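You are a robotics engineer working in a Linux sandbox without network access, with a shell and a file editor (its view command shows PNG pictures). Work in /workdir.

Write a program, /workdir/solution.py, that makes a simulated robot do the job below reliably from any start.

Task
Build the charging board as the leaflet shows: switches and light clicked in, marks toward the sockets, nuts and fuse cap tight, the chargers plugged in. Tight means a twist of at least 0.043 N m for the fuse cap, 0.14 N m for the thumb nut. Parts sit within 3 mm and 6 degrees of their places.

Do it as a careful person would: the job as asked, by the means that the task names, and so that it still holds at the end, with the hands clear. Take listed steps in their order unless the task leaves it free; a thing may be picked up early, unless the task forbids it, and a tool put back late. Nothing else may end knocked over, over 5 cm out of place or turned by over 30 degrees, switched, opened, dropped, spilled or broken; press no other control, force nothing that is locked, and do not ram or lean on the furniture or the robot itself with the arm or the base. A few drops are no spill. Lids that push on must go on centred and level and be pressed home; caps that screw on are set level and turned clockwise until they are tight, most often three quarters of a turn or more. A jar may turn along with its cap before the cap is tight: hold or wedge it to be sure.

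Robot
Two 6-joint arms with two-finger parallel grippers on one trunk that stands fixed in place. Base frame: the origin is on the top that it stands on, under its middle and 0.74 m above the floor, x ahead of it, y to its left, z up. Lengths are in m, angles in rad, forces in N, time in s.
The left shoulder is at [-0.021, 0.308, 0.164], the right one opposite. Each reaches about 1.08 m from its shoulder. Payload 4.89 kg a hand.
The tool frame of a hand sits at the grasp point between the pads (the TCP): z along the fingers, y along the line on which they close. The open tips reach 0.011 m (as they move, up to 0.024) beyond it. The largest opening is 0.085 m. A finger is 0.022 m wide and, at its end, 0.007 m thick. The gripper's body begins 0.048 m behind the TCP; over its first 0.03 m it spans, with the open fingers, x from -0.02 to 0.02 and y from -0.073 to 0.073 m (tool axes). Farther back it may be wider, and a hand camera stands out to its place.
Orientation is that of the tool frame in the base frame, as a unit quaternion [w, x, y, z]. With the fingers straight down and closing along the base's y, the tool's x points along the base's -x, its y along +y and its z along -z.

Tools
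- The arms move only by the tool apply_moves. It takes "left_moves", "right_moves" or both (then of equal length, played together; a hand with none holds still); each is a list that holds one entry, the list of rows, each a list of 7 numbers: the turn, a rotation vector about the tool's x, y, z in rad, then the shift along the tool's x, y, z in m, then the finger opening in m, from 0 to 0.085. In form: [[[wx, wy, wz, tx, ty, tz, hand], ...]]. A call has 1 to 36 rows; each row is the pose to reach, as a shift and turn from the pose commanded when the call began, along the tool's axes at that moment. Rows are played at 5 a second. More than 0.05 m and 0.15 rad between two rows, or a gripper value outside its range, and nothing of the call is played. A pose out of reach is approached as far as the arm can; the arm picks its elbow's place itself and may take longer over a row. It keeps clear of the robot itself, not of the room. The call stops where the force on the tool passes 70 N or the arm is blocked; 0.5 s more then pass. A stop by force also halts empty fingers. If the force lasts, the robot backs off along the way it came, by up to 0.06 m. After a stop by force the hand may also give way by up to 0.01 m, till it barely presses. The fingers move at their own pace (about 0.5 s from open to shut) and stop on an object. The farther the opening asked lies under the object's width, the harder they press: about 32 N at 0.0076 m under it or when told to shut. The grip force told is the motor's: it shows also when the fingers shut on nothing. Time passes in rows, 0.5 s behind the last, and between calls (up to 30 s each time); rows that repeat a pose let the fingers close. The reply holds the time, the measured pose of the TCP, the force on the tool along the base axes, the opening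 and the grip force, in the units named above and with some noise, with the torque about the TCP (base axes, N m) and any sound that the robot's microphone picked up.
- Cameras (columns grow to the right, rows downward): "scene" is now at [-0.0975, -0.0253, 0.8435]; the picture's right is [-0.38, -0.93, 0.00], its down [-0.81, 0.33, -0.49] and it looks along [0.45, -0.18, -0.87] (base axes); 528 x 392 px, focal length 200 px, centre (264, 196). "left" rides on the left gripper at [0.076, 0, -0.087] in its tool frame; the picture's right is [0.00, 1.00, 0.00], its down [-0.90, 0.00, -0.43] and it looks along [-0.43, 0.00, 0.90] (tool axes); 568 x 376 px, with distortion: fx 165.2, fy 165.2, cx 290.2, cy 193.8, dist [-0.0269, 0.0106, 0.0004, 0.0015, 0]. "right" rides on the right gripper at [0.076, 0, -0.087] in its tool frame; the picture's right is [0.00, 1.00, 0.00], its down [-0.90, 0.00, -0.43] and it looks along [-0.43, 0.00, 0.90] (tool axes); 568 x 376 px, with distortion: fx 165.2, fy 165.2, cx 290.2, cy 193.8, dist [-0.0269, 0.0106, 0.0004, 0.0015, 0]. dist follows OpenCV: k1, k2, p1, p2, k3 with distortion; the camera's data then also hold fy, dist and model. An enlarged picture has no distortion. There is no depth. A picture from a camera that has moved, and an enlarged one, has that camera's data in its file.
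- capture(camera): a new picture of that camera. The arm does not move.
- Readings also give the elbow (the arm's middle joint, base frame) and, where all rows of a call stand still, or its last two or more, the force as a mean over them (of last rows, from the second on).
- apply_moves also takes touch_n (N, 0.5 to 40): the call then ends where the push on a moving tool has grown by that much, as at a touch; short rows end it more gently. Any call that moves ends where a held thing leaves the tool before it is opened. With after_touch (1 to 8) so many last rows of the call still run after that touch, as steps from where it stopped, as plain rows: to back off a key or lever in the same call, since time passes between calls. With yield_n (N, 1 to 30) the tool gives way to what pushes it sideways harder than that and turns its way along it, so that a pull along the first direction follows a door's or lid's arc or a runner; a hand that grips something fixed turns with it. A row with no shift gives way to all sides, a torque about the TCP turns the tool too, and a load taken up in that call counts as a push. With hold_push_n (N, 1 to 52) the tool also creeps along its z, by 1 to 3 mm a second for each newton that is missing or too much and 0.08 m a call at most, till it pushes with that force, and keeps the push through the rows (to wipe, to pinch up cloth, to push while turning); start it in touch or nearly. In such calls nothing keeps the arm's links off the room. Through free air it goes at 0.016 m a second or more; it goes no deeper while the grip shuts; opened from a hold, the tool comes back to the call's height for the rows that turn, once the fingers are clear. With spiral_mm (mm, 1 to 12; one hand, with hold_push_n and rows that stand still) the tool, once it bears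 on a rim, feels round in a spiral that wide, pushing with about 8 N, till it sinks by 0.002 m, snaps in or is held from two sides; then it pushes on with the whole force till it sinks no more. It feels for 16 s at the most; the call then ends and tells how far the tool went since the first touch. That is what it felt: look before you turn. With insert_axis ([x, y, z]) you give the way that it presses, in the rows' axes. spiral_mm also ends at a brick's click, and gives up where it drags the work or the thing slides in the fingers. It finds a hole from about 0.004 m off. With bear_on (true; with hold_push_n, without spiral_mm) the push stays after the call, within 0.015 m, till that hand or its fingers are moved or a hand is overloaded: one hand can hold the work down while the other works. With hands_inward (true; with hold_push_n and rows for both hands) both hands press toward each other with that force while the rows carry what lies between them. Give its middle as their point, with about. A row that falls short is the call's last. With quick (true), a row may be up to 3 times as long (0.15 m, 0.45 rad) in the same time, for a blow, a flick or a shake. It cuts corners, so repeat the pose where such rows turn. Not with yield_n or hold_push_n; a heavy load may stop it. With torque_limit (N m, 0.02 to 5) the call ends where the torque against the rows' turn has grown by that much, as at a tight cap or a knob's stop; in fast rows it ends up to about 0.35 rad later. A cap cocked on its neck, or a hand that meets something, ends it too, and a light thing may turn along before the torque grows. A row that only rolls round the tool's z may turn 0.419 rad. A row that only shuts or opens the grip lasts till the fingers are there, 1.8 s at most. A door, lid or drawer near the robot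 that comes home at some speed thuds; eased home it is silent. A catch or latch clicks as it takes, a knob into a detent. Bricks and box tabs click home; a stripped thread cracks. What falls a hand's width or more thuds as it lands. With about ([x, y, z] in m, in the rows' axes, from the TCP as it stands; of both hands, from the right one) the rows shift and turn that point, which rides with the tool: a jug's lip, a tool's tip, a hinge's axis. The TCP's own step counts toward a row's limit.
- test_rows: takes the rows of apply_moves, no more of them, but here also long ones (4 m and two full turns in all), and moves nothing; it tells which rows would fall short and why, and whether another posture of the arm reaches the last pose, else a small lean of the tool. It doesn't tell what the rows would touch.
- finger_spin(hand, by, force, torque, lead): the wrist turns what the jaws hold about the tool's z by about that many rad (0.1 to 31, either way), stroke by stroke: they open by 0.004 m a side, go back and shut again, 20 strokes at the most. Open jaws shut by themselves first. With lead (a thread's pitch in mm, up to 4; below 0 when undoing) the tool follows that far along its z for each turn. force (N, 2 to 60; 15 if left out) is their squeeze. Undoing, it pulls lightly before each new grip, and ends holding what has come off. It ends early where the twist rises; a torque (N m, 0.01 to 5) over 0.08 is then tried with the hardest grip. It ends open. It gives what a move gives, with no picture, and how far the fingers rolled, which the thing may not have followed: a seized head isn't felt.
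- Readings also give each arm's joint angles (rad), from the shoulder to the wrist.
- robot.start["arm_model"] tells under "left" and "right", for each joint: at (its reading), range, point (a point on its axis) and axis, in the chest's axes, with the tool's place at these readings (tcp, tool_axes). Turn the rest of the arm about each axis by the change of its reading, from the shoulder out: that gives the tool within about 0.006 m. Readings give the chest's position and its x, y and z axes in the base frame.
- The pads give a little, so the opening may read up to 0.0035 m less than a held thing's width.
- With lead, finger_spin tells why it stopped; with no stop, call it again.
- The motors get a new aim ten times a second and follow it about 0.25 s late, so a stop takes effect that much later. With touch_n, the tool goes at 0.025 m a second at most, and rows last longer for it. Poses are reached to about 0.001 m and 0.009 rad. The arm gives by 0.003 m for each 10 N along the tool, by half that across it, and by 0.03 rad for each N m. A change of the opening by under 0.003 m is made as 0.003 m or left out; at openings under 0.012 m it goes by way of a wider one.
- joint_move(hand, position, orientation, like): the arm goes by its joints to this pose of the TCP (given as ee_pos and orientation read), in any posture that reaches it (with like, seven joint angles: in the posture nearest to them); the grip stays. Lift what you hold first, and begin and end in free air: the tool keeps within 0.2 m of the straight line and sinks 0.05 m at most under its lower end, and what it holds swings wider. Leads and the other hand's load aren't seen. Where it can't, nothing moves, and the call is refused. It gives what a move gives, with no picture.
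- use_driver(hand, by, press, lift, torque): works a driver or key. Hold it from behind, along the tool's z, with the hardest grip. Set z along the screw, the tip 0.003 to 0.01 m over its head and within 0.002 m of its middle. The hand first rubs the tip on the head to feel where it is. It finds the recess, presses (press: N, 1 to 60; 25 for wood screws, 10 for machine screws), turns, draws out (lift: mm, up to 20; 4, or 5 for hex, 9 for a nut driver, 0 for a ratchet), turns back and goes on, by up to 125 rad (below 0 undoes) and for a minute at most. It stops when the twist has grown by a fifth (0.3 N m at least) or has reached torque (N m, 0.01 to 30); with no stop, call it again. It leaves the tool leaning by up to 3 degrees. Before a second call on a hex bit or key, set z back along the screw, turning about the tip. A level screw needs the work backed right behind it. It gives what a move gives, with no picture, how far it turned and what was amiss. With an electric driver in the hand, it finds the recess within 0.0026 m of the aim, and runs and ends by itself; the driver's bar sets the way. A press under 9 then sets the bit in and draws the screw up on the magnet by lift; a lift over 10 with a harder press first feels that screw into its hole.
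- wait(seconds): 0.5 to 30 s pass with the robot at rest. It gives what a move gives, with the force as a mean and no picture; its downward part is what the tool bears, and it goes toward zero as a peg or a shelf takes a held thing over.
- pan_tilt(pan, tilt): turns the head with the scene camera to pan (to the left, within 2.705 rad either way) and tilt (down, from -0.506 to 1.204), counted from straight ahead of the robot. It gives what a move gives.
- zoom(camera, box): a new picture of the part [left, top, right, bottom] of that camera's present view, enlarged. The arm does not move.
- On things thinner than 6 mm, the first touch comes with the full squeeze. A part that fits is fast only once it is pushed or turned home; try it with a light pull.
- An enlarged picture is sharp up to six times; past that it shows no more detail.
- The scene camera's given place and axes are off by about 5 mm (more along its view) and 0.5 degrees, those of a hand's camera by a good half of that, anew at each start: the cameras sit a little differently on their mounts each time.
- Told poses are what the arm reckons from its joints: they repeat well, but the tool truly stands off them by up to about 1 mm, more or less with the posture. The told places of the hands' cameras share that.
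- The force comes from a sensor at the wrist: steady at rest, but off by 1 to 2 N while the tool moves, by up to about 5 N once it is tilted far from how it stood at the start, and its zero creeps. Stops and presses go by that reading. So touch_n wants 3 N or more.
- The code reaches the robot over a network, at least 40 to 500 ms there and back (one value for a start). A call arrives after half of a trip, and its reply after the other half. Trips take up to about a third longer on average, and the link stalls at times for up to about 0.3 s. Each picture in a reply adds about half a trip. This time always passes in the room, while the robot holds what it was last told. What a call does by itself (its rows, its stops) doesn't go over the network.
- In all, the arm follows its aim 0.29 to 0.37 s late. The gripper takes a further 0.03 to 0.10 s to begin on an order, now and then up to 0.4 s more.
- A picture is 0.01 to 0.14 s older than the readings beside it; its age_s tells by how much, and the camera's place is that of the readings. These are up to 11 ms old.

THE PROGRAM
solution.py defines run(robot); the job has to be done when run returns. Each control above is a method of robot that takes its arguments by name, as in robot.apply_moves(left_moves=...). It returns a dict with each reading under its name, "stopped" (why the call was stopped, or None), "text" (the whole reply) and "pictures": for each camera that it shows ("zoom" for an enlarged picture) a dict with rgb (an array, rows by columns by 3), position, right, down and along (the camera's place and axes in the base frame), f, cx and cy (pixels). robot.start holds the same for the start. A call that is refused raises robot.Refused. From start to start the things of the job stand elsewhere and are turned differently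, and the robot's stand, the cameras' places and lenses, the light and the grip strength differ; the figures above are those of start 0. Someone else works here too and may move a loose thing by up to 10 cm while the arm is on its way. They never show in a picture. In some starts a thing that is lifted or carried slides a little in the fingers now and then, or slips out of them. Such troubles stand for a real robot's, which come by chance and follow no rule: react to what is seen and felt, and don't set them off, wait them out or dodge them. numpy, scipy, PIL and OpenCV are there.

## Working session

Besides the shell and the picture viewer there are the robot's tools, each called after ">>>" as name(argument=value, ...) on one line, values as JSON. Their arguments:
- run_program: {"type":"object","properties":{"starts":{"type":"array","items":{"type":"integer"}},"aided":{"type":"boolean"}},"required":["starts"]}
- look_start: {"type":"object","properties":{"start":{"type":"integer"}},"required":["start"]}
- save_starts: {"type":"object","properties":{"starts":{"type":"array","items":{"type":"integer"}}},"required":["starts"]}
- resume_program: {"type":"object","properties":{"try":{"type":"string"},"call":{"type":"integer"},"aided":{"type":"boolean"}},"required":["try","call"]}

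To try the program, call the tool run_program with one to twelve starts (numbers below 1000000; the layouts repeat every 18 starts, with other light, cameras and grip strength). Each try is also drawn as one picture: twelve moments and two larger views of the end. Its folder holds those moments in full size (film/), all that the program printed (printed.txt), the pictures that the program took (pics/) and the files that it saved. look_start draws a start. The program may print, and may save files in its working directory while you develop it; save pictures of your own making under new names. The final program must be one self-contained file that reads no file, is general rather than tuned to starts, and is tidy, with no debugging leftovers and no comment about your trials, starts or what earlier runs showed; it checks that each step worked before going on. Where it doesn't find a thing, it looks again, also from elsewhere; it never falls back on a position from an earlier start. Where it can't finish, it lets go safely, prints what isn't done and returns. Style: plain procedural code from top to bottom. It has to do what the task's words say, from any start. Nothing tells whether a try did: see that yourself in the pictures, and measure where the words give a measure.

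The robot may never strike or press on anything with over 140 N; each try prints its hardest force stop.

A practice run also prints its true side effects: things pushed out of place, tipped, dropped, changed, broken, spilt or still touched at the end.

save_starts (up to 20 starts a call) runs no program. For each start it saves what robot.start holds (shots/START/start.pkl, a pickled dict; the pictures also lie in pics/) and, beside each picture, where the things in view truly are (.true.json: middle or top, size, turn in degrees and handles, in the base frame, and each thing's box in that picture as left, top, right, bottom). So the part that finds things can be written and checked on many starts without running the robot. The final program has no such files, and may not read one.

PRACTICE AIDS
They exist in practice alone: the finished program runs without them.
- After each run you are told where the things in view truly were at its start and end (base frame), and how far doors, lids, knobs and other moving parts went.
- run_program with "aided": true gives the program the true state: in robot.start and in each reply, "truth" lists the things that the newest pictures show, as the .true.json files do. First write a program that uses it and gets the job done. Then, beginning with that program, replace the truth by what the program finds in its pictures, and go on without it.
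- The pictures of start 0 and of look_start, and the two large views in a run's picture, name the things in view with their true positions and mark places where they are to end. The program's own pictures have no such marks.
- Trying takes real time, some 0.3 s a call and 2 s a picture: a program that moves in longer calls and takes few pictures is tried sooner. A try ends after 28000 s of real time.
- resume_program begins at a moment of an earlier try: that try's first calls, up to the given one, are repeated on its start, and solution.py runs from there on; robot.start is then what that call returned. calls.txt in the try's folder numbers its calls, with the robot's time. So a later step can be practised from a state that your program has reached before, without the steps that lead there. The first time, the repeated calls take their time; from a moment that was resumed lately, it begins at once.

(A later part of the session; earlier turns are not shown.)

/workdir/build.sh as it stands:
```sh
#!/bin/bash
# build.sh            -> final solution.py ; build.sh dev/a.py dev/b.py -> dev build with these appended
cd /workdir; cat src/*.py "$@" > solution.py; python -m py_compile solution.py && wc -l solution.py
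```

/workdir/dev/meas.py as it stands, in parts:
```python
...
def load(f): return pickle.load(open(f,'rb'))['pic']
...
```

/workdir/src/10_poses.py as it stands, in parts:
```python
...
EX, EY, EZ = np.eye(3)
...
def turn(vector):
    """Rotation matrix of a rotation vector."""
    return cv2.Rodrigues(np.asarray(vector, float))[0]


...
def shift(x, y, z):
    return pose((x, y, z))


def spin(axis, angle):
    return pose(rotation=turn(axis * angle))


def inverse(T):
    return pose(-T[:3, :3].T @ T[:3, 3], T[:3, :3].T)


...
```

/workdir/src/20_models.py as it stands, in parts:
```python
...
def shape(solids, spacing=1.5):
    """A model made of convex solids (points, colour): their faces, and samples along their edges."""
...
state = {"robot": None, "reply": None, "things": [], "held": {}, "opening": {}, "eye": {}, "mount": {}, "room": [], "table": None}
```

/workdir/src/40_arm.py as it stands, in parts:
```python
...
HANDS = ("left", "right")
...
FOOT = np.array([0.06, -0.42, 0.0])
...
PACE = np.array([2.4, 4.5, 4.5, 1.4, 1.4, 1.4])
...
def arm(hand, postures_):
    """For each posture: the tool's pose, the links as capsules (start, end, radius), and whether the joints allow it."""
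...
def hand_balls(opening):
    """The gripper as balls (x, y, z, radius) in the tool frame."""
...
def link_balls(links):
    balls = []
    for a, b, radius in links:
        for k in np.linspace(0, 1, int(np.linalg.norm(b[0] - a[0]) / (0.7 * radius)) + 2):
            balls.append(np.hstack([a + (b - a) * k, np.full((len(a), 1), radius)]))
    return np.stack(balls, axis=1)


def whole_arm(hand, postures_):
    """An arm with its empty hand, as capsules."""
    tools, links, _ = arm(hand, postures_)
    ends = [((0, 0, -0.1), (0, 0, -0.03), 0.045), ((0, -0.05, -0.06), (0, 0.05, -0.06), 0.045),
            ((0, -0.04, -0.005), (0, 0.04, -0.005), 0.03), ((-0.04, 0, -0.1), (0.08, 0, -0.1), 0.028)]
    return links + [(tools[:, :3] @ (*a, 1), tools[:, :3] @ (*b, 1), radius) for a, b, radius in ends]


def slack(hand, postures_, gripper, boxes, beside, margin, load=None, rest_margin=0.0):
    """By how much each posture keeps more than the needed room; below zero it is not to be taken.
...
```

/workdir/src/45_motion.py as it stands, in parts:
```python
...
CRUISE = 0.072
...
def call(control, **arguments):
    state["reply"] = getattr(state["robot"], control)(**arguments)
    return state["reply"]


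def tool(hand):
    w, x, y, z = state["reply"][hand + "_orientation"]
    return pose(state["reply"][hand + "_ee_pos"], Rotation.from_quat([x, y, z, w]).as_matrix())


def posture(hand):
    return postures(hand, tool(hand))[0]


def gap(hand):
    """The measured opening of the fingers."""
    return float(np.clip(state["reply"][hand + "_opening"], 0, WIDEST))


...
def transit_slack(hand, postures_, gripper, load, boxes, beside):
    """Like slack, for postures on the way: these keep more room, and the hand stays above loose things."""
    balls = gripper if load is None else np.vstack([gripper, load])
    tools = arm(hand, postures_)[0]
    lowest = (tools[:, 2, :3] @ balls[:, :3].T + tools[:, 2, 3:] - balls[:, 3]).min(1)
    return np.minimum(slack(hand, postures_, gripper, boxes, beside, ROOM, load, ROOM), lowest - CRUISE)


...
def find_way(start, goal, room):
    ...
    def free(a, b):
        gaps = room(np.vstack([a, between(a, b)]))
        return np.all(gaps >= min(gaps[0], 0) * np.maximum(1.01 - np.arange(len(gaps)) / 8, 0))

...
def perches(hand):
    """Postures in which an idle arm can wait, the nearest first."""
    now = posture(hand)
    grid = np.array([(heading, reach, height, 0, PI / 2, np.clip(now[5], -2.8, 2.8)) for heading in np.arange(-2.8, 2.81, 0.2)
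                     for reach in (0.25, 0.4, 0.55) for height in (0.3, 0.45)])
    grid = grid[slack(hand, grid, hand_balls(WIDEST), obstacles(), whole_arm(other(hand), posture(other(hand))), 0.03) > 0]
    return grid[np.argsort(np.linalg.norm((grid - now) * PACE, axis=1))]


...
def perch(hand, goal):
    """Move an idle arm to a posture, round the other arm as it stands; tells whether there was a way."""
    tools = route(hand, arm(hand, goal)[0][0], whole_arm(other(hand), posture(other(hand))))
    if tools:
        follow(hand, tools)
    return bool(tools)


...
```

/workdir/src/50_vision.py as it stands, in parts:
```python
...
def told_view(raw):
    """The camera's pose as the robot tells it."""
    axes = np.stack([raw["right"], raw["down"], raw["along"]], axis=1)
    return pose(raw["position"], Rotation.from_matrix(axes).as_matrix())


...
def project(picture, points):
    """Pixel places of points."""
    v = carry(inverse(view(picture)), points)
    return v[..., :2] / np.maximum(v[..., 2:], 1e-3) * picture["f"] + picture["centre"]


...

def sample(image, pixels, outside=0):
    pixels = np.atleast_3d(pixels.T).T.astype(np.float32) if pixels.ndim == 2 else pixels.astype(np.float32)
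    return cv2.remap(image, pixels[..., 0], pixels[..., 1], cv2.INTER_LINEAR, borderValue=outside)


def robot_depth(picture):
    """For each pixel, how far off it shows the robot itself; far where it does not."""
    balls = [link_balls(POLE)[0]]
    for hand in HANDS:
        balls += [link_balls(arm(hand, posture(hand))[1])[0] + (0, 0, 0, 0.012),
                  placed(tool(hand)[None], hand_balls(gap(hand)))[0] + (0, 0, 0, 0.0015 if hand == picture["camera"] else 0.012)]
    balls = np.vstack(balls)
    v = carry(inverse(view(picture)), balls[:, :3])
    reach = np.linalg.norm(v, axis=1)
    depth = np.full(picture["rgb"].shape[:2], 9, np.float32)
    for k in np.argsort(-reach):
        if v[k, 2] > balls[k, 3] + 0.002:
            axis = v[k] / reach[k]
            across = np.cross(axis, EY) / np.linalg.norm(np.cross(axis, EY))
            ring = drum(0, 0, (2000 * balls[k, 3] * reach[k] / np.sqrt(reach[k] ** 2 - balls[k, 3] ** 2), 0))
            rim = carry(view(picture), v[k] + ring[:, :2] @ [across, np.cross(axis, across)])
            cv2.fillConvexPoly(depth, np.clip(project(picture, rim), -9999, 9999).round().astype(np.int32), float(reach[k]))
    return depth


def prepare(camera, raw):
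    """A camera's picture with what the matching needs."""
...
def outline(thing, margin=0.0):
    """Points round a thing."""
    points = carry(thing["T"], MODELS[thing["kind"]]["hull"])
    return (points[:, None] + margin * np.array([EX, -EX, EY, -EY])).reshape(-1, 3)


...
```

View /workdir/tmp/a.png

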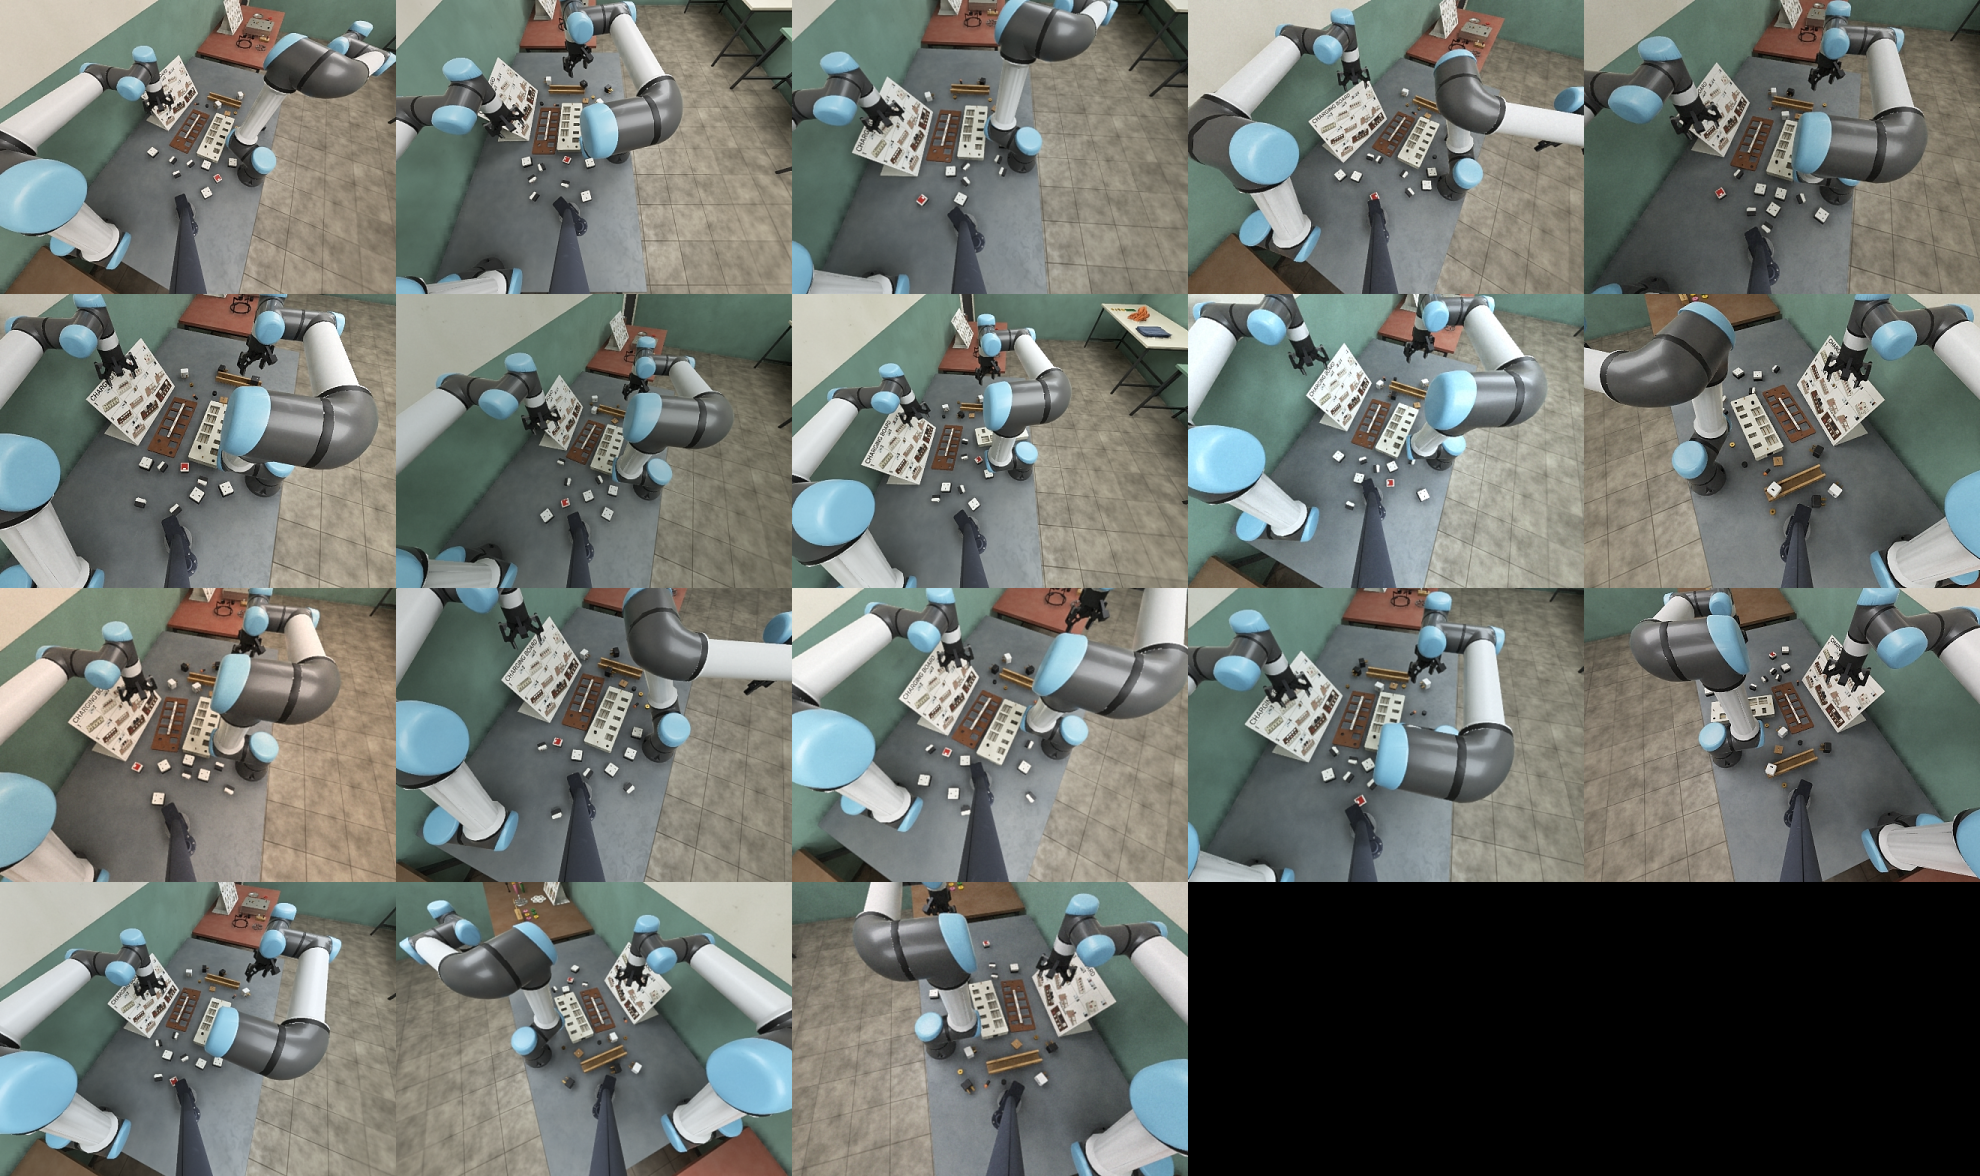

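```bash
cd /workdir; cat > src/60_survey.py <<'E'


# ---------------------------------------------------------------- the table, seen from above

def tones(rgb, grey):
    """Lightness, warmth and greenness of colours, counted from the table's grey."""
    r, g, b = np.moveaxis(np.log((np.asarray(rgb, np.float32) + 12) / (np.asarray(grey, np.float32) + 12)), -1, 0)
    return np.stack([(r + g + b) / 3, (r - b) / 2, g - (r + b) / 2], axis=-1)


def pixels_at(image, pixels, outside=0):
    pixels = pixels.astype(np.float32)
    return cv2.remap(image, pixels[..., 0], pixels[..., 1], cv2.INTER_LINEAR, borderValue=outside)


def find_table(picture):
    """Note the outline of the grey top that the robot stands on, and the wall where there is one."""
    ground = np.stack(np.meshgrid(np.arange(-0.8, 1.4, 0.005), np.arange(-1.3, 1.3, 0.005), 0.0), axis=-1)[:, :, 0]
    pixels = project(picture, ground)
    seen = pixels_at(picture["robot"], pixels) > 8.9
    colours = pixels_at(cv2.GaussianBlur(picture["rgb"].astype(np.float32), (0, 0), 1.2), pixels)
    near = seen & (np.linalg.norm(ground, axis=2) < 0.25)
    light, warmth, green = np.moveaxis(tones(colours, np.median(colours[near], axis=0)), -1, 0)
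    grey = seen & (np.abs(warmth) < 0.05) & (np.abs(green) < 0.04) & (np.abs(light) < 0.6)
    grey = cv2.morphologyEx(grey.astype(np.uint8), cv2.MORPH_OPEN, np.ones((7, 7)))
    patches = cv2.connectedComponents(cv2.dilate(grey, np.ones((15, 15))))[1] * grey
    top = np.isin(patches, patches[near & (grey > 0)])
    state["table"] = cv2.convexHull(ground[top][:, :2].astype(np.float32))
    wall = cv2.morphologyEx((seen & (green > 0.1)).astype(np.uint8), cv2.MORPH_OPEN, np.ones((9, 9)))
    foot = ground[(cv2.dilate(wall, np.ones((7, 7))) > 0) & top][:, :2].astype(np.float32)
    if len(foot) > 100 and not state["room"]:
        dx, dy, x, y = cv2.fitLine(foot, cv2.DIST_L1, 0, 0.001, 0.001)[:, 0]
        frame = shift(x, y, 0) @ spin(EZ, np.arctan2(dy, dx))
        state["room"] = [(frame @ shift(0, np.sign(dx * y - dy * x) * 0.51, 0), np.array([3, 0.5, 3]), 0.0)]


def inside_table(points):
    """How far each point lies inside the table's outline."""
    return np.array([cv2.pointPolygonTest(state["table"], (float(x), float(y)), True) for x, y, _ in points])


def table_spots(step, margin):
    """Points all over the table within reach of an arm."""
    spots = np.stack(np.meshgrid(np.arange(-0.3, 1.1, step), np.arange(-1.2, 1.2, step), 0.0), axis=-1).reshape(-1, 3)
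    spots = spots[np.hypot(spots[:, 0] - FOOT[0], np.abs(spots[:, 1]) + FOOT[1]) < 0.95]
    return spots[inside_table(spots) > margin]


def clear_view(eye):
    """Move the arms to where they hide least of the table from the scene camera."""
    spots = table_spots(0.05, 0.02)
    ways = (spots - eye) / np.linalg.norm(spots - eye, axis=1, keepdims=True)
    worth = np.exp(-np.sum((spots - spots.mean(0)) ** 2, axis=1) / 0.3)
    for hand in sorted(HANDS, key=lambda hand: -tool(hand)[2, 3]):
        choices = perches(hand)
        balls = link_balls(whole_arm(hand, choices)) - (*eye, 0)
        hidden = np.sum(balls[..., :3] ** 2, axis=2)[..., None] - (balls[..., :3] @ ways.T) ** 2 < (balls[..., 3:] + 0.01) ** 2
        costs = hidden.any(1) @ worth + 0.3 * np.linalg.norm((choices - posture(hand)) * PACE, axis=1)
        any(perch(hand, choices[k]) for k in np.argsort(costs)[:5])


def overview(times=3):
    """The whole table in one fine picture, pieced together from enlarged views of the scene camera."""
    middle = table_spots(0.05, 0).mean(0) - state["eye"]["scene"]
    call("pan_tilt", pan=float(np.arctan2(middle[1], middle[0])), tilt=1.2)
    clear_view(state["eye"]["scene"])
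    raw = call("capture", camera="scene")["pictures"]["scene"]
    wide = prepare("scene", raw)
    find_table(wide)
    size = np.array(raw["rgb"].shape[1::-1])
    spots = table_spots(0.02, 0)
    pixels = np.clip(project(wide, np.vstack([spots, spots + 0.05 * EZ])), 0, size)
    coarse = cv2.resize(raw["rgb"], None, fx=times, fy=times, interpolation=cv2.INTER_CUBIC).astype(np.float32)
    fine, tile = coarse.copy(), size // times
    for top in np.arange(pixels[:, 1].min(), pixels[:, 1].max(), tile[1] - 2):
        band = pixels[(pixels[:, 1] >= top) & (pixels[:, 1] <= top + tile[1]), 0]
        for left in np.arange(band.min(), band.max(), tile[0] - 2):
            corner = np.minimum((left, top), size - tile).astype(int)
            part = call("zoom", camera="scene", box=[*corner.tolist(), *(corner + tile).tolist()])["pictures"]["zoom"]
            scale = times * raw["f"] / part["f"]
            warp = np.array([[scale, 0, times * raw["cx"] - scale * part["cx"]], [0, scale, times * raw["cy"] - scale * part["cy"]]])
            warp[:, 2] += (scale - 1) / 2
            patch_ = cv2.warpAffine(np.dstack([part["rgb"], np.ones(part["rgb"].shape[:2])]).astype(np.float32), warp, tuple(size * times))
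            covered = patch_[..., 3] > 0.999
            fine[covered] = patch_[covered, :3] * np.median((coarse[covered] + 1) / (patch_[covered, :3] + 1), axis=0)
    return prepare("scene", dict(raw, rgb=fine, f=times * raw["f"], cx=times * raw["cx"], cy=times * raw["cy"]))


def begin(robot):
    state.update(robot=robot, reply=robot.start, things=[], held={}, room=[], cruise=0.3)
    for camera, raw in robot.start["pictures"].items():
        state["mount"][camera] = np.eye(4)
        state["eye"][camera] = raw["position"] if camera == "scene" else inverse(tool(camera)) @ told_view(raw)
    state["opening"] = {hand: gap(hand) for hand in HANDS}
    find_table(prepare("scene", robot.start["pictures"]["scene"]))
E
python - <<'E'
s=open('/workdir/src/45_motion.py').read()
s=s.replace('lowest - CRUISE)','lowest - state["cruise"])').replace('for height in (0.3, 0.45)]','for height in (0.35, 0.5)]')
open('/workdir/src/45_motion.py','w').write(s)
s=open('/workdir/src/50_vision.py').read()
a=s.index('def sample(');b=s.index('def robot_depth')
s=s[:a]+s[b:]
open('/workdir/src/50_vision.py','w').write(s)
E
cat > dev/off.py <<'E'
# offline helpers: exec the sources
import glob,pickle,sys,time,json,types
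for _f in sorted(glob.glob('/workdir/src/*.py')): exec(compile(open(_f).read(),_f,'exec'))
np.set_printoptions(precision=4, suppress=True, linewidth=170)
def start(i):
    r=types.SimpleNamespace(start=pickle.load(open(f'/workdir/shots/{i}/start.pkl','rb'))); begin(r); return r
def sv(f,im): cv2.imwrite(f,np.clip(im,0,255).astype(np.uint8)[...,::-1])
def tiles(ims,n):
    H=max(i.shape[0] for i in ims); W=max(i.shape[1] for i in ims)
    ims=[np.pad(np.clip(i,0,255).astype(np.uint8),((0,H-i.shape[0]),(0,W-i.shape[1]),(0,0))) for i in ims]
    ims=ims+[0*ims[0]]*(-len(ims)%n)
    return np.vstack([np.hstack(ims[i:i+n]) for i in range(0,len(ims),n)])
E
cat > tmp/t1.py <<'E'
exec(open('/workdir/dev/off.py').read())
ims=[]
for i in range(18):
    t=time.time(); r=start(i); t=time.time()-t
    p=prepare('scene',r.start['pictures']['scene']); im=p['rgb'].copy()
    im[p['robot']<8]=im[p['robot']<8]//2+(100,0,100)
    P=np.c_[state['table'][:,0],np.zeros(len(state['table']))]
    cv2.polylines(im,[project(p,P).astype(np.int32)],True,(255,255,0))
    F=state['room'][0][0]; n=F[:3,1]*np.sign(F[:3,1]@F[:3,3])
    print(i,'%.2fs'%t,'wall dir %.1f dist %.3f'%(np.degrees(np.arctan2(n[1],n[0])),n@F[:3,3]-0.5), [len(perches(h)) for h in HANDS],[slack(h,posture(h),hand_balls(.085),[],[],0.01) for h in HANDS])
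    ims.append(cv2.resize(im,(396,294),interpolation=cv2.INTER_AREA))
sv('/workdir/tmp/a.png',tiles(ims,5))
E
python tmp/t1.py
```

```text
0 0.10s wall dir 44.3 dist 0.558 [56, 150] [array([0.02]), array([0.02])]
1 0.08s wall dir 45.0 dist 0.562 [54, 143] [array([0.02]), array([0.02])]
2 0.07s wall dir 45.0 dist 0.558 [56, 153] [array([0.02]), array([0.02])]
3 0.08s wall dir 33.6 dist 0.785 [144, 151] [array([0.02]), array([0.02])]
4 0.08s wall dir 45.3 dist 0.556 [50, 150] [array([0.02]), array([0.02])]
5 0.07s wall dir 45.0 dist 0.562 [51, 151] [array([-0.009]), array([0.02])]
6 0.08s wall dir 45.0 dist 0.558 [54, 147] [array([0.02]), array([0.02])]Traceback (most recent call last):
  File "/workdir/tmp/t1.py", line 9, in <module>
    F=state['room'][0][0]; n=F[:3,1]*np.sign(F[:3,1]@F[:3,3])
      ~~~~~~~~~~~~~^^^
IndexError: list index out of range
```

View /workdir/tmp/a.png

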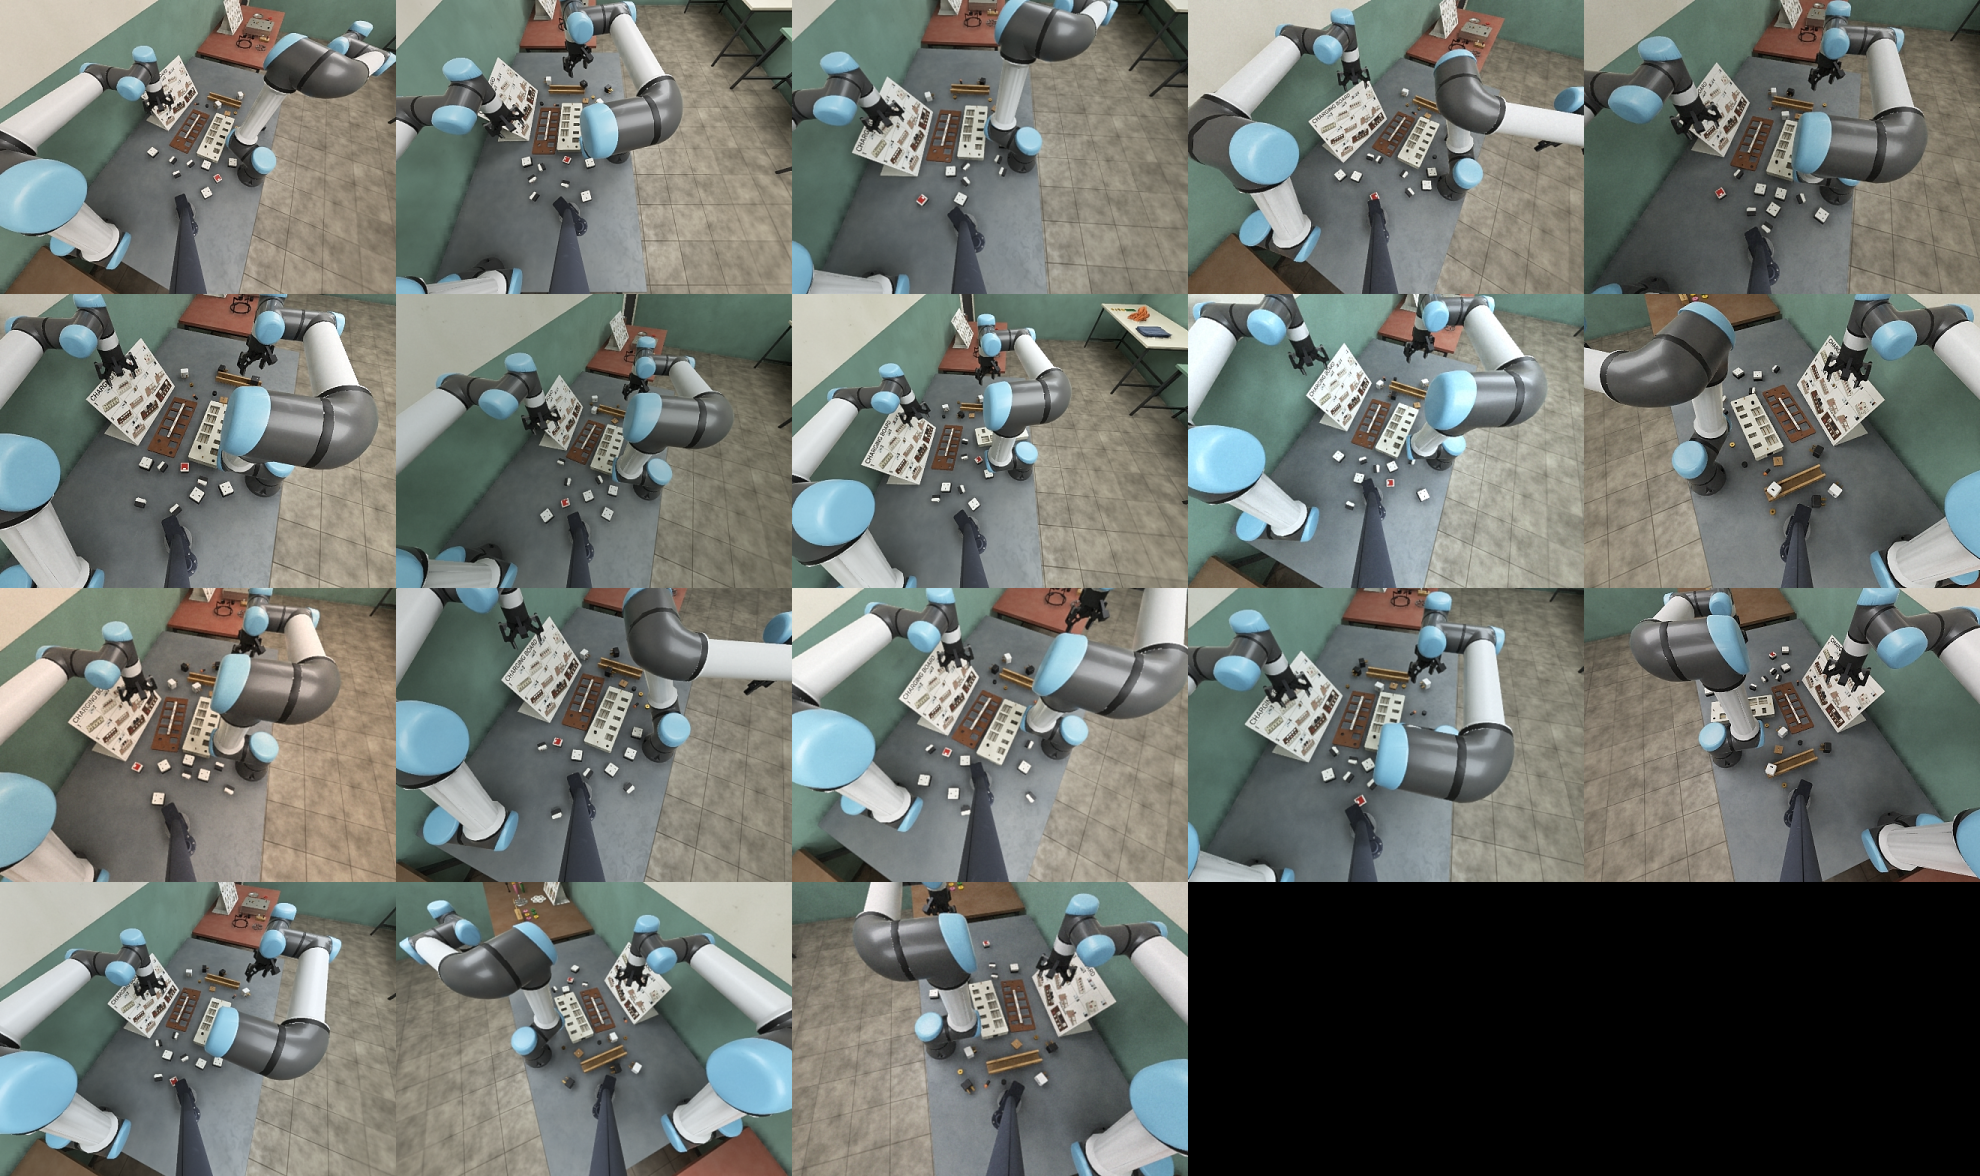

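```bash
cd /workdir; python - <<'E'
s=open('/workdir/src/60_survey.py').read()
a=s.index('    wall = cv2.morph');b=s.index('def inside_table')
s=s[:a]+'''    wall = ground[cv2.morphologyEx((seen & (green > 0.08)).astype(np.uint8), cv2.MORPH_OPEN, np.ones((5, 5))) > 0]
    angles = np.radians(np.arange(0, 360, 0.5))
    normals = np.stack([np.cos(angles), np.sin(angles)])
    rims = (state["table"][:, 0] @ normals).max(0)
    beyond = wall[::7, :2] @ normals - rims
    counts = np.sum((beyond > 0) * np.exp(-np.abs(beyond) / 0.06), axis=0)
    if counts.max() > 20:
        state["room"] = [(spin(EZ, angles[counts.argmax()]) @ shift(rims[counts.argmax()] + 0.515, 0, 0), np.array([0.5, 3, 3]), 0.0)]


'''+s[b:]
open('/workdir/src/60_survey.py','w').write(s)
E
sed -i 's/n=F\[:3,1\].*$/n=F[:3,0]/' tmp/t1.py; python tmp/t1.py
```

```text
0 0.11s wall dir 49.5 dist 0.635 [85, 150] [array([0.02]), array([0.02])]
1 0.08s wall dir 46.0 dist 0.573 [56, 143] [array([0.02]), array([0.02])]
2 0.08s wall dir 38.5 dist 0.747 [132, 153] [array([0.02]), array([0.02])]
3 0.10s wall dir 32.5 dist 0.848 [150, 151] [array([0.02]), array([0.02])]
4 0.08s wall dir 44.5 dist 0.596 [74, 150] [array([0.02]), array([0.02])]
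5 0.08s wall dir 21.0 dist 1.030 [157, 151] [array([0.02]), array([0.02])]
6 0.09s wall dir 42.5 dist 0.746 [130, 147] [array([0.02]), array([0.02])]
7 0.08s wall dir 28.5 dist 0.901 [159, 148] [array([0.02]), array([0.02])]
8 0.09s wall dir 45.0 dist 0.584 [71, 154] [array([-0.0067]), array([0.02])]
9 0.09s wall dir -30.0 dist 0.875 [150, 156] [array([0.02]), array([0.02])]
10 0.09s wall dir 30.0 dist 0.856 [148, 148] [array([0.02]), array([0.02])]
11 0.11s wall dir 76.5 dist 0.493 [12, 151] [array([0.02]), array([0.02])]
12 0.09s wall dir 36.0 dist 0.775 [136, 151] [array([0.02]), array([0.02])]
13 0.09s wall dir 44.5 dist 0.592 [74, 152] [array([0.02]), array([0.02])]
14 0.09s wall dir -40.5 dist 0.825 [147, 144] [array([0.02]), array([0.02])]
15 0.09s wall dir 30.5 dist 0.877 [152, 152] [array([0.02]), array([0.02])]
16 0.09s wall dir -45.0 dist 0.591 [148, 76] [array([0.02]), array([0.02])]
17 0.08s wall dir -29.0 dist 0.896 [146, 156] [array([0.02]), array([0.02])]
```

View /workdir/tmp/a.png

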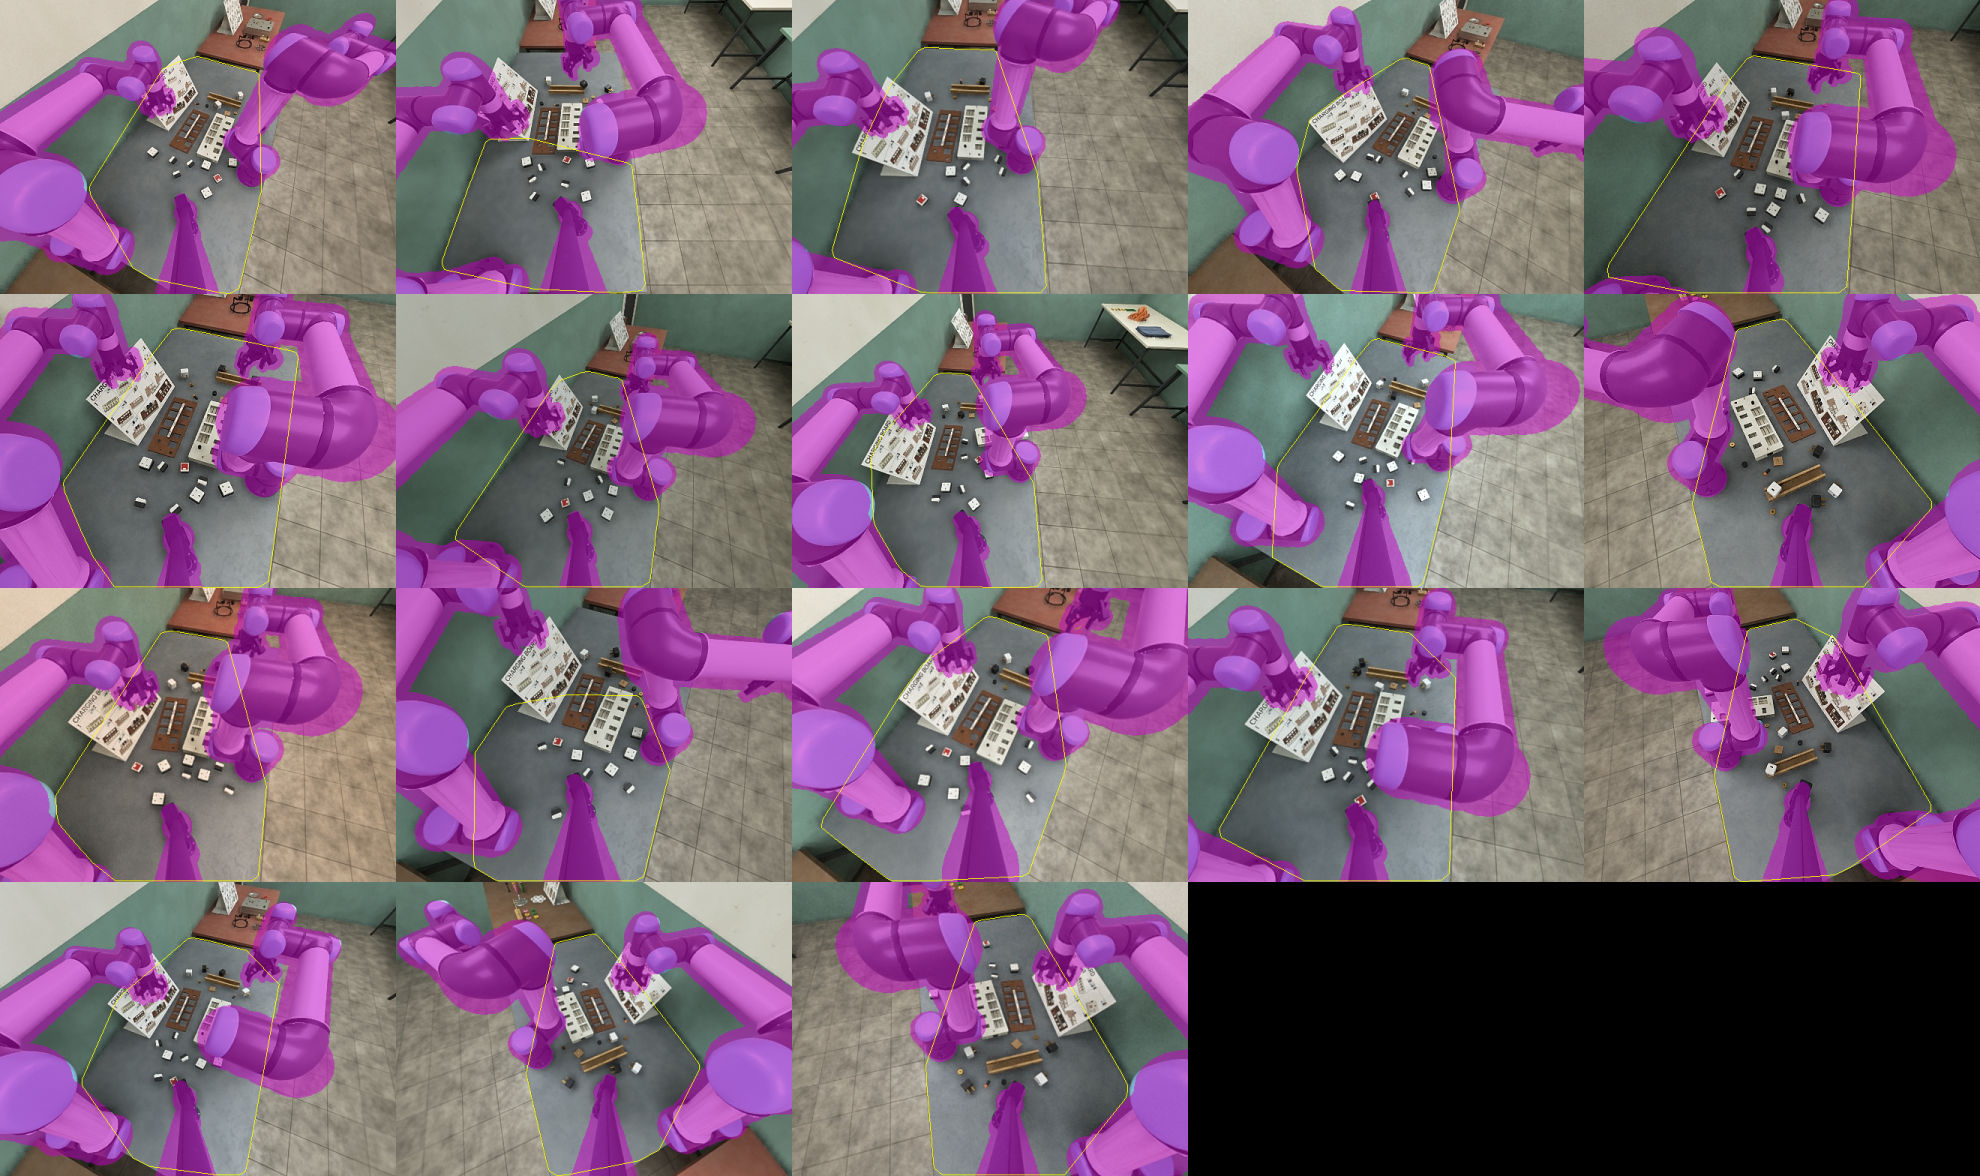

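```bash
cd /workdir; python - <<'E'
s=open('/workdir/src/60_survey.py').read()
a=s.index('    grey = seen &');b=s.index('def inside_table')
s=s[:a]+'''    even = cv2.morphologyEx(light, cv2.MORPH_GRADIENT, np.ones((5, 5))) < 0.15
    grey = even & seen & (np.abs(warmth) < 0.05) & (np.abs(green) < 0.04) & (np.abs(light) < 0.6)
    grey = cv2.morphologyEx(grey.astype(np.uint8), cv2.MORPH_OPEN, np.ones((7, 7)))
    patches = cv2.connectedComponents(cv2.dilate(grey, np.ones((45, 45))))[1] * grey
    top = ground[np.isin(patches, patches[near & (grey > 0)])]
    wall = ground[even & seen & (green > 0.09) & (np.linalg.norm(ground, axis=2) < 1.4)]
    if len(wall) > 2000:
        angles, distances = np.radians(np.arange(0, 360, 0.5)), np.arange(0, 1.5, 0.004)
        wrong = [np.searchsorted(np.sort(wall[::5] @ n), distances) - np.searchsorted(np.sort(top[::5] @ n), distances)
                 for n in np.stack([np.cos(angles), np.sin(angles), 0 * angles], axis=1)]
        i, j = np.unravel_index(cv2.GaussianBlur(np.array(wrong, float), (0, 0), 2).argmin(), np.shape(wrong))
        state["room"] = [(spin(EZ, angles[i]) @ shift(distances[j] + 0.5, 0, 0), np.array([0.5, 3, 3]), 0.0)]
        top = top[top @ turn(EZ * angles[i])[:, 0] < distances[j]]
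    state["table"] = cv2.convexHull(top[:, :2].astype(np.float32))


'''+s[b:]
open('/workdir/src/60_survey.py','w').write(s)
E
python tmp/t1.py
```

```text
0 0.13s wall dir 43.0 dist 0.560 [60, 150] [array([0.02]), array([0.02])]
1 0.11s wall dir 44.0 dist 0.560 [56, 143] [array([0.02]), array([0.02])]
2 0.12s wall dir 42.0 dist 0.568 [68, 153] [array([0.02]), array([0.02])]
3 0.13s wall dir 45.5 dist 0.568 [56, 151] [array([0.0178]), array([0.02])]
4 0.11s wall dir 41.5 dist 0.568 [65, 150] [array([0.02]), array([0.02])]
5 0.11s wall dir 42.0 dist 0.568 [63, 151] [array([-0.0182]), array([0.02])]
6 0.12s wall dir 42.5 dist 0.568 [65, 147] [array([0.02]), array([0.02])]
7 0.12s wall dir 44.5 dist 0.564 [57, 148] [array([0.02]), array([0.02])]
8 0.12s wall dir 45.0 dist 0.560 [52, 154] [array([-0.0309]), array([0.02])]
9 0.12s wall dir -45.5 dist 0.560 [150, 56] [array([0.02]), array([0.02])]
10 0.11s wall dir 41.5 dist 0.560 [59, 148] [array([0.02]), array([0.02])]
11 0.12s wall dir 45.0 dist 0.548 [53, 151] [array([-0.0116]), array([0.02])]
12 0.12s wall dir 45.5 dist 0.548 [48, 151] [array([0.02]), array([0.02])]
13 0.11s wall dir 42.5 dist 0.560 [58, 152] [array([0.02]), array([0.02])]
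14 0.12s wall dir -46.0 dist 0.576 [147, 59] [array([0.02]), array([0.02])]
15 0.13s wall dir 45.5 dist 0.556 [50, 152] [array([0.02]), array([0.02])]
16 0.12s wall dir -46.0 dist 0.552 [148, 53] [array([0.02]), array([0.02])]
17 0.12s wall dir -44.5 dist 0.584 [146, 75] [array([0.02]), array([0.02])]
```

View /workdir/tmp/a.png

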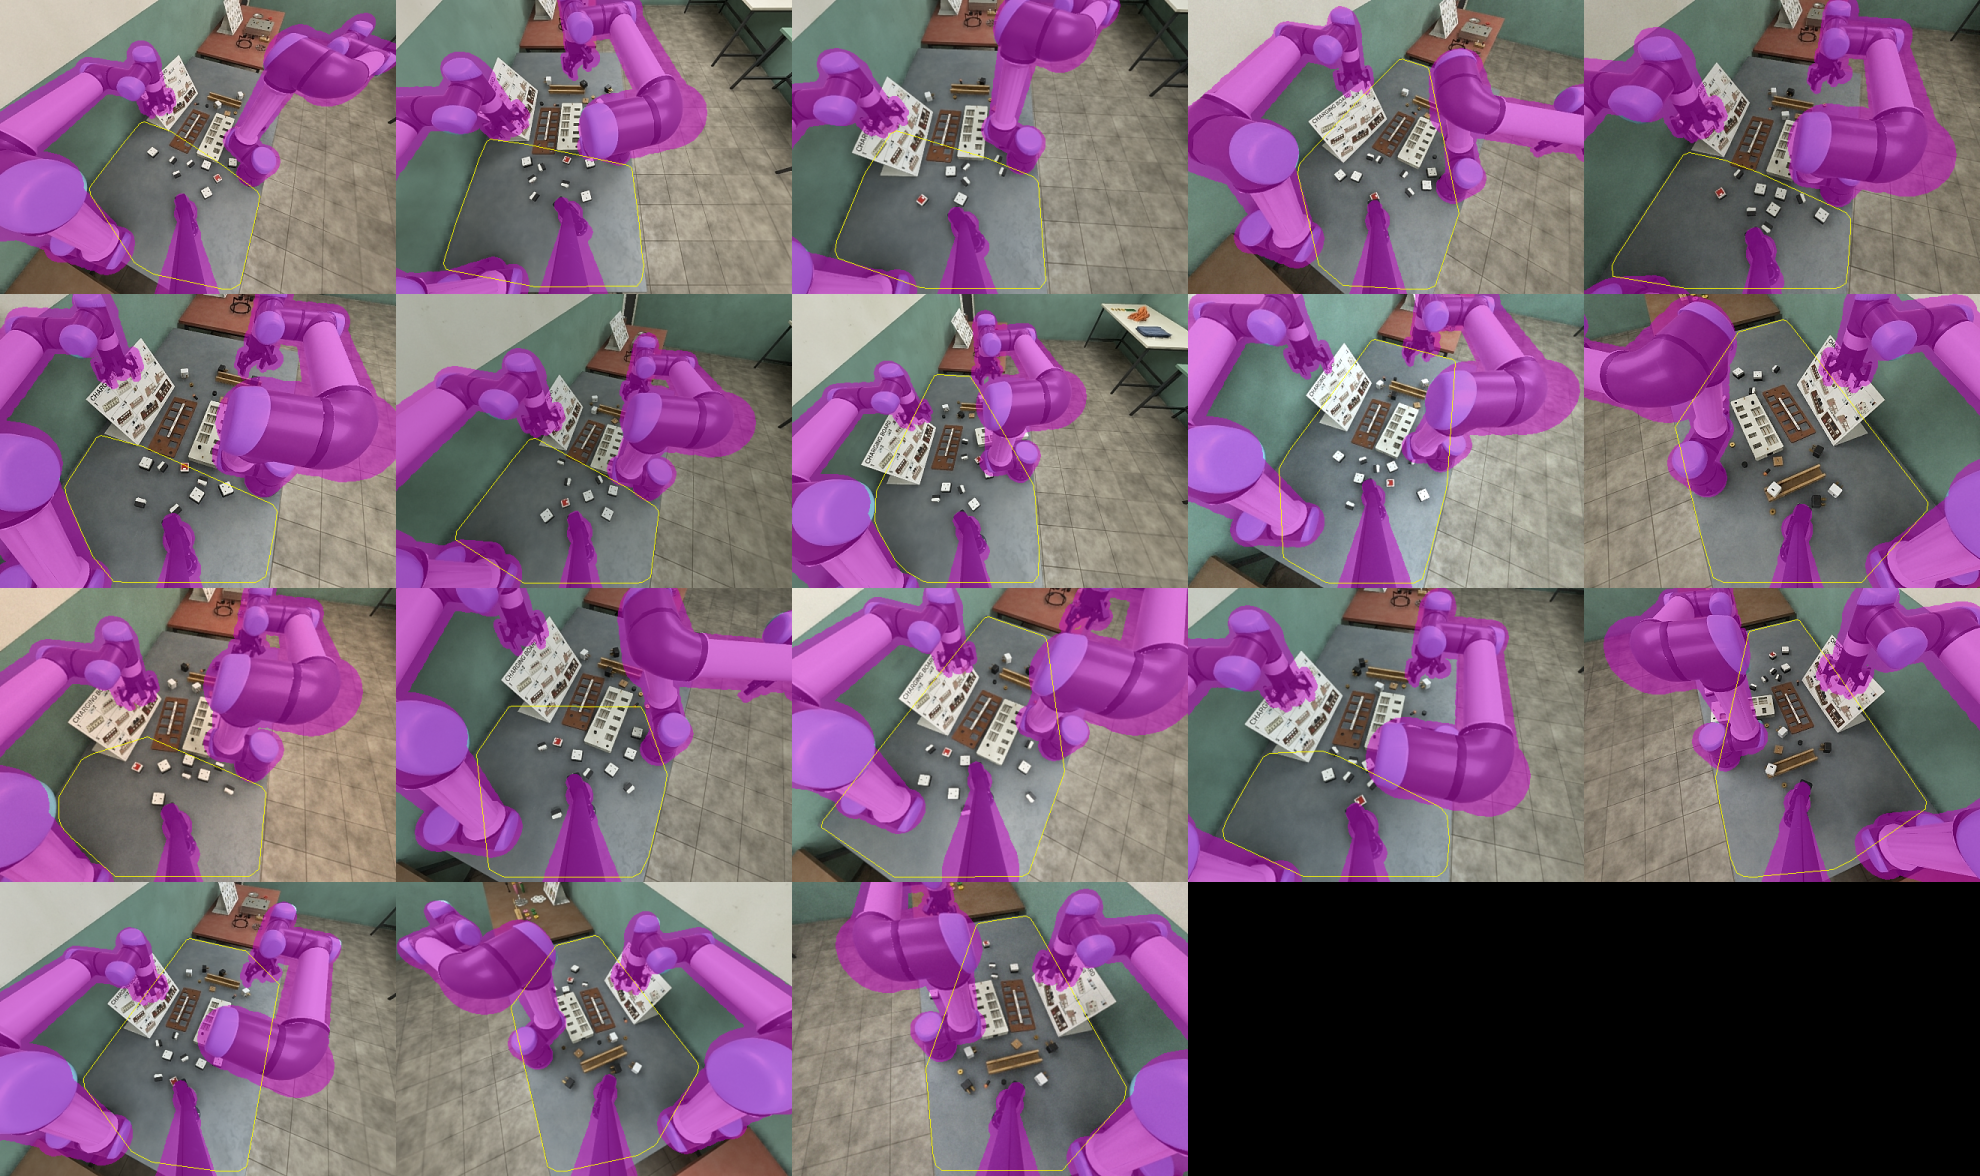

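```bash
cd /workdir; python - <<'E'
s=open('/workdir/src/60_survey.py').read()
a=s.index('    patches = cv2.conn');b=s.index('    wall = ground[')
s=s[:a]+'''    _, patches, sizes, _ = cv2.connectedComponentsWithStats(grey)
    top = ground[(grey > 0) & (sizes[patches, cv2.CC_STAT_AREA] > 400)]
'''+s[b:]
open('/workdir/src/60_survey.py','w').write(s)
s=open('/workdir/src/45_motion.py').read()
s=s.replace('np.maximum(1.01 - np.arange(len(gaps)) / 8, 0)','np.clip(1.5 - np.arange(len(gaps)) / 8, 0, 1.05)')
open('/workdir/src/45_motion.py','w').write(s)
s=open('/workdir/src/60_survey.py').read()
s=s.replace('''    middle = table_spots(0.05, 0).mean(0) - state["eye"]["scene"]
''','''    middle = table_spots(0.05, 0).mean(0) - state["eye"]["scene"]
''')
open('/workdir/src/60_survey.py','w').write(s)
E
python tmp/t1.py | cut -c1-50
cat > dev/debug.py <<'E'


# ---------------------------------------------------------------- dev hooks
import pickle, time, copy, traceback
np.set_printoptions(precision=4, suppress=True, linewidth=170)
DEV = {"n": 0, "t0": time.time(), "truth": {}}
_call = call
def call(control, **arguments):
    t = time.time()
    r = _call(control, **arguments)
    short = {k: (len(v[0]) if k.endswith("_moves") else v) for k, v in arguments.items()}
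    extra = ""
    for h in HANDS:
        if h + "_moves" in arguments or arguments.get("hand") == h:
            extra = f"p={np.array(r[h+'_ee_pos'])} F={r[h+'_contact_force']} M={r[h+'_moment']} o={r[h+'_opening']} g={r[h+'_gripper_force']}"
    known = ("time_s", "left_", "right_", "chest", "head")
    words = " | ".join(l for l in r["text"].splitlines() if l.strip() and not l.startswith(known))
    DEV["n"] += 1
    with open("log.txt", "a") as f:
        f.write(f"[{DEV['n']}] t={r['time_s']} real={time.time()-DEV['t0']:.0f} {control} {short} {extra} {'STOP '+str(r['stopped']) if r['stopped'] else ''} {words[:400] if control not in ('zoom','capture') else ''}\n")
    if r.get("truth"):
        DEV["truth_now"] = r["truth"]
    return r
def note(*a):
    with open("log.txt", "a") as f:
        print("   ", *a, file=f)
def dump(name, **what):
    st = {k: v for k, v in state.items() if k not in ("robot", "reply")}
    st["reply"] = {k: v for k, v in state["reply"].items() if k != "pictures"}
    def slim(p):
        return dict(p, root=None, rgb=cv2.imencode(".png", np.clip(p["rgb"], 0, 255).round().astype(np.uint8))[1], robot=cv2.imencode(".png", (p["robot"] * 5000).astype(np.uint16))[1], tones=None)
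    what = {k: slim(v) if isinstance(v, dict) and "rgb" in v else v for k, v in what.items()}
    pickle.dump(dict(what, state=st, truth=DEV.get("truth_now")), open(name + ".pkl", "wb"))
E
cat > dev/e2.py <<'E'
def run(robot):
    begin(robot)
    p = overview()
    call("capture", camera="scene")
    dump("overview", picture=p)
    print(time.time() - DEV["t0"], DEV["t0"] % 10000, state["reply"]["time_s"])
E
./build.sh dev/debug.py dev/e2.py
```

```text
0 0.12s wall dir 44.0 dist 0.560 [58, 150] [array(
1 0.11s wall dir 45.5 dist 0.560 [54, 143] [array(
2 0.11s wall dir 44.5 dist 0.568 [60, 153] [array(
3 0.11s wall dir 45.5 dist 0.568 [56, 151] [array(
4 0.11s wall dir 45.5 dist 0.556 [50, 150] [array(
5 0.11s wall dir 45.0 dist 0.568 [53, 151] [array(
6 0.11s wall dir 44.5 dist 0.564 [56, 147] [array(
7 0.10s wall dir 44.5 dist 0.564 [57, 148] [array(
8 0.11s wall dir 45.0 dist 0.560 [52, 154] [array(
9 0.11s wall dir -45.5 dist 0.560 [150, 56] [array
10 0.10s wall dir 44.5 dist 0.560 [52, 148] [array
11 0.11s wall dir 46.0 dist 0.548 [50, 151] [array
12 0.10s wall dir 45.5 dist 0.548 [48, 151] [array
13 0.11s wall dir 45.5 dist 0.556 [51, 152] [array
14 0.11s wall dir -46.0 dist 0.576 [147, 59] [arra
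15 0.11s wall dir 45.5 dist 0.556 [50, 152] [array
16 0.11s wall dir -46.0 dist 0.552 [148, 53] [arra
17 0.10s wall dir -45.0 dist 0.572 [146, 60] [arra
949 solution.py
```

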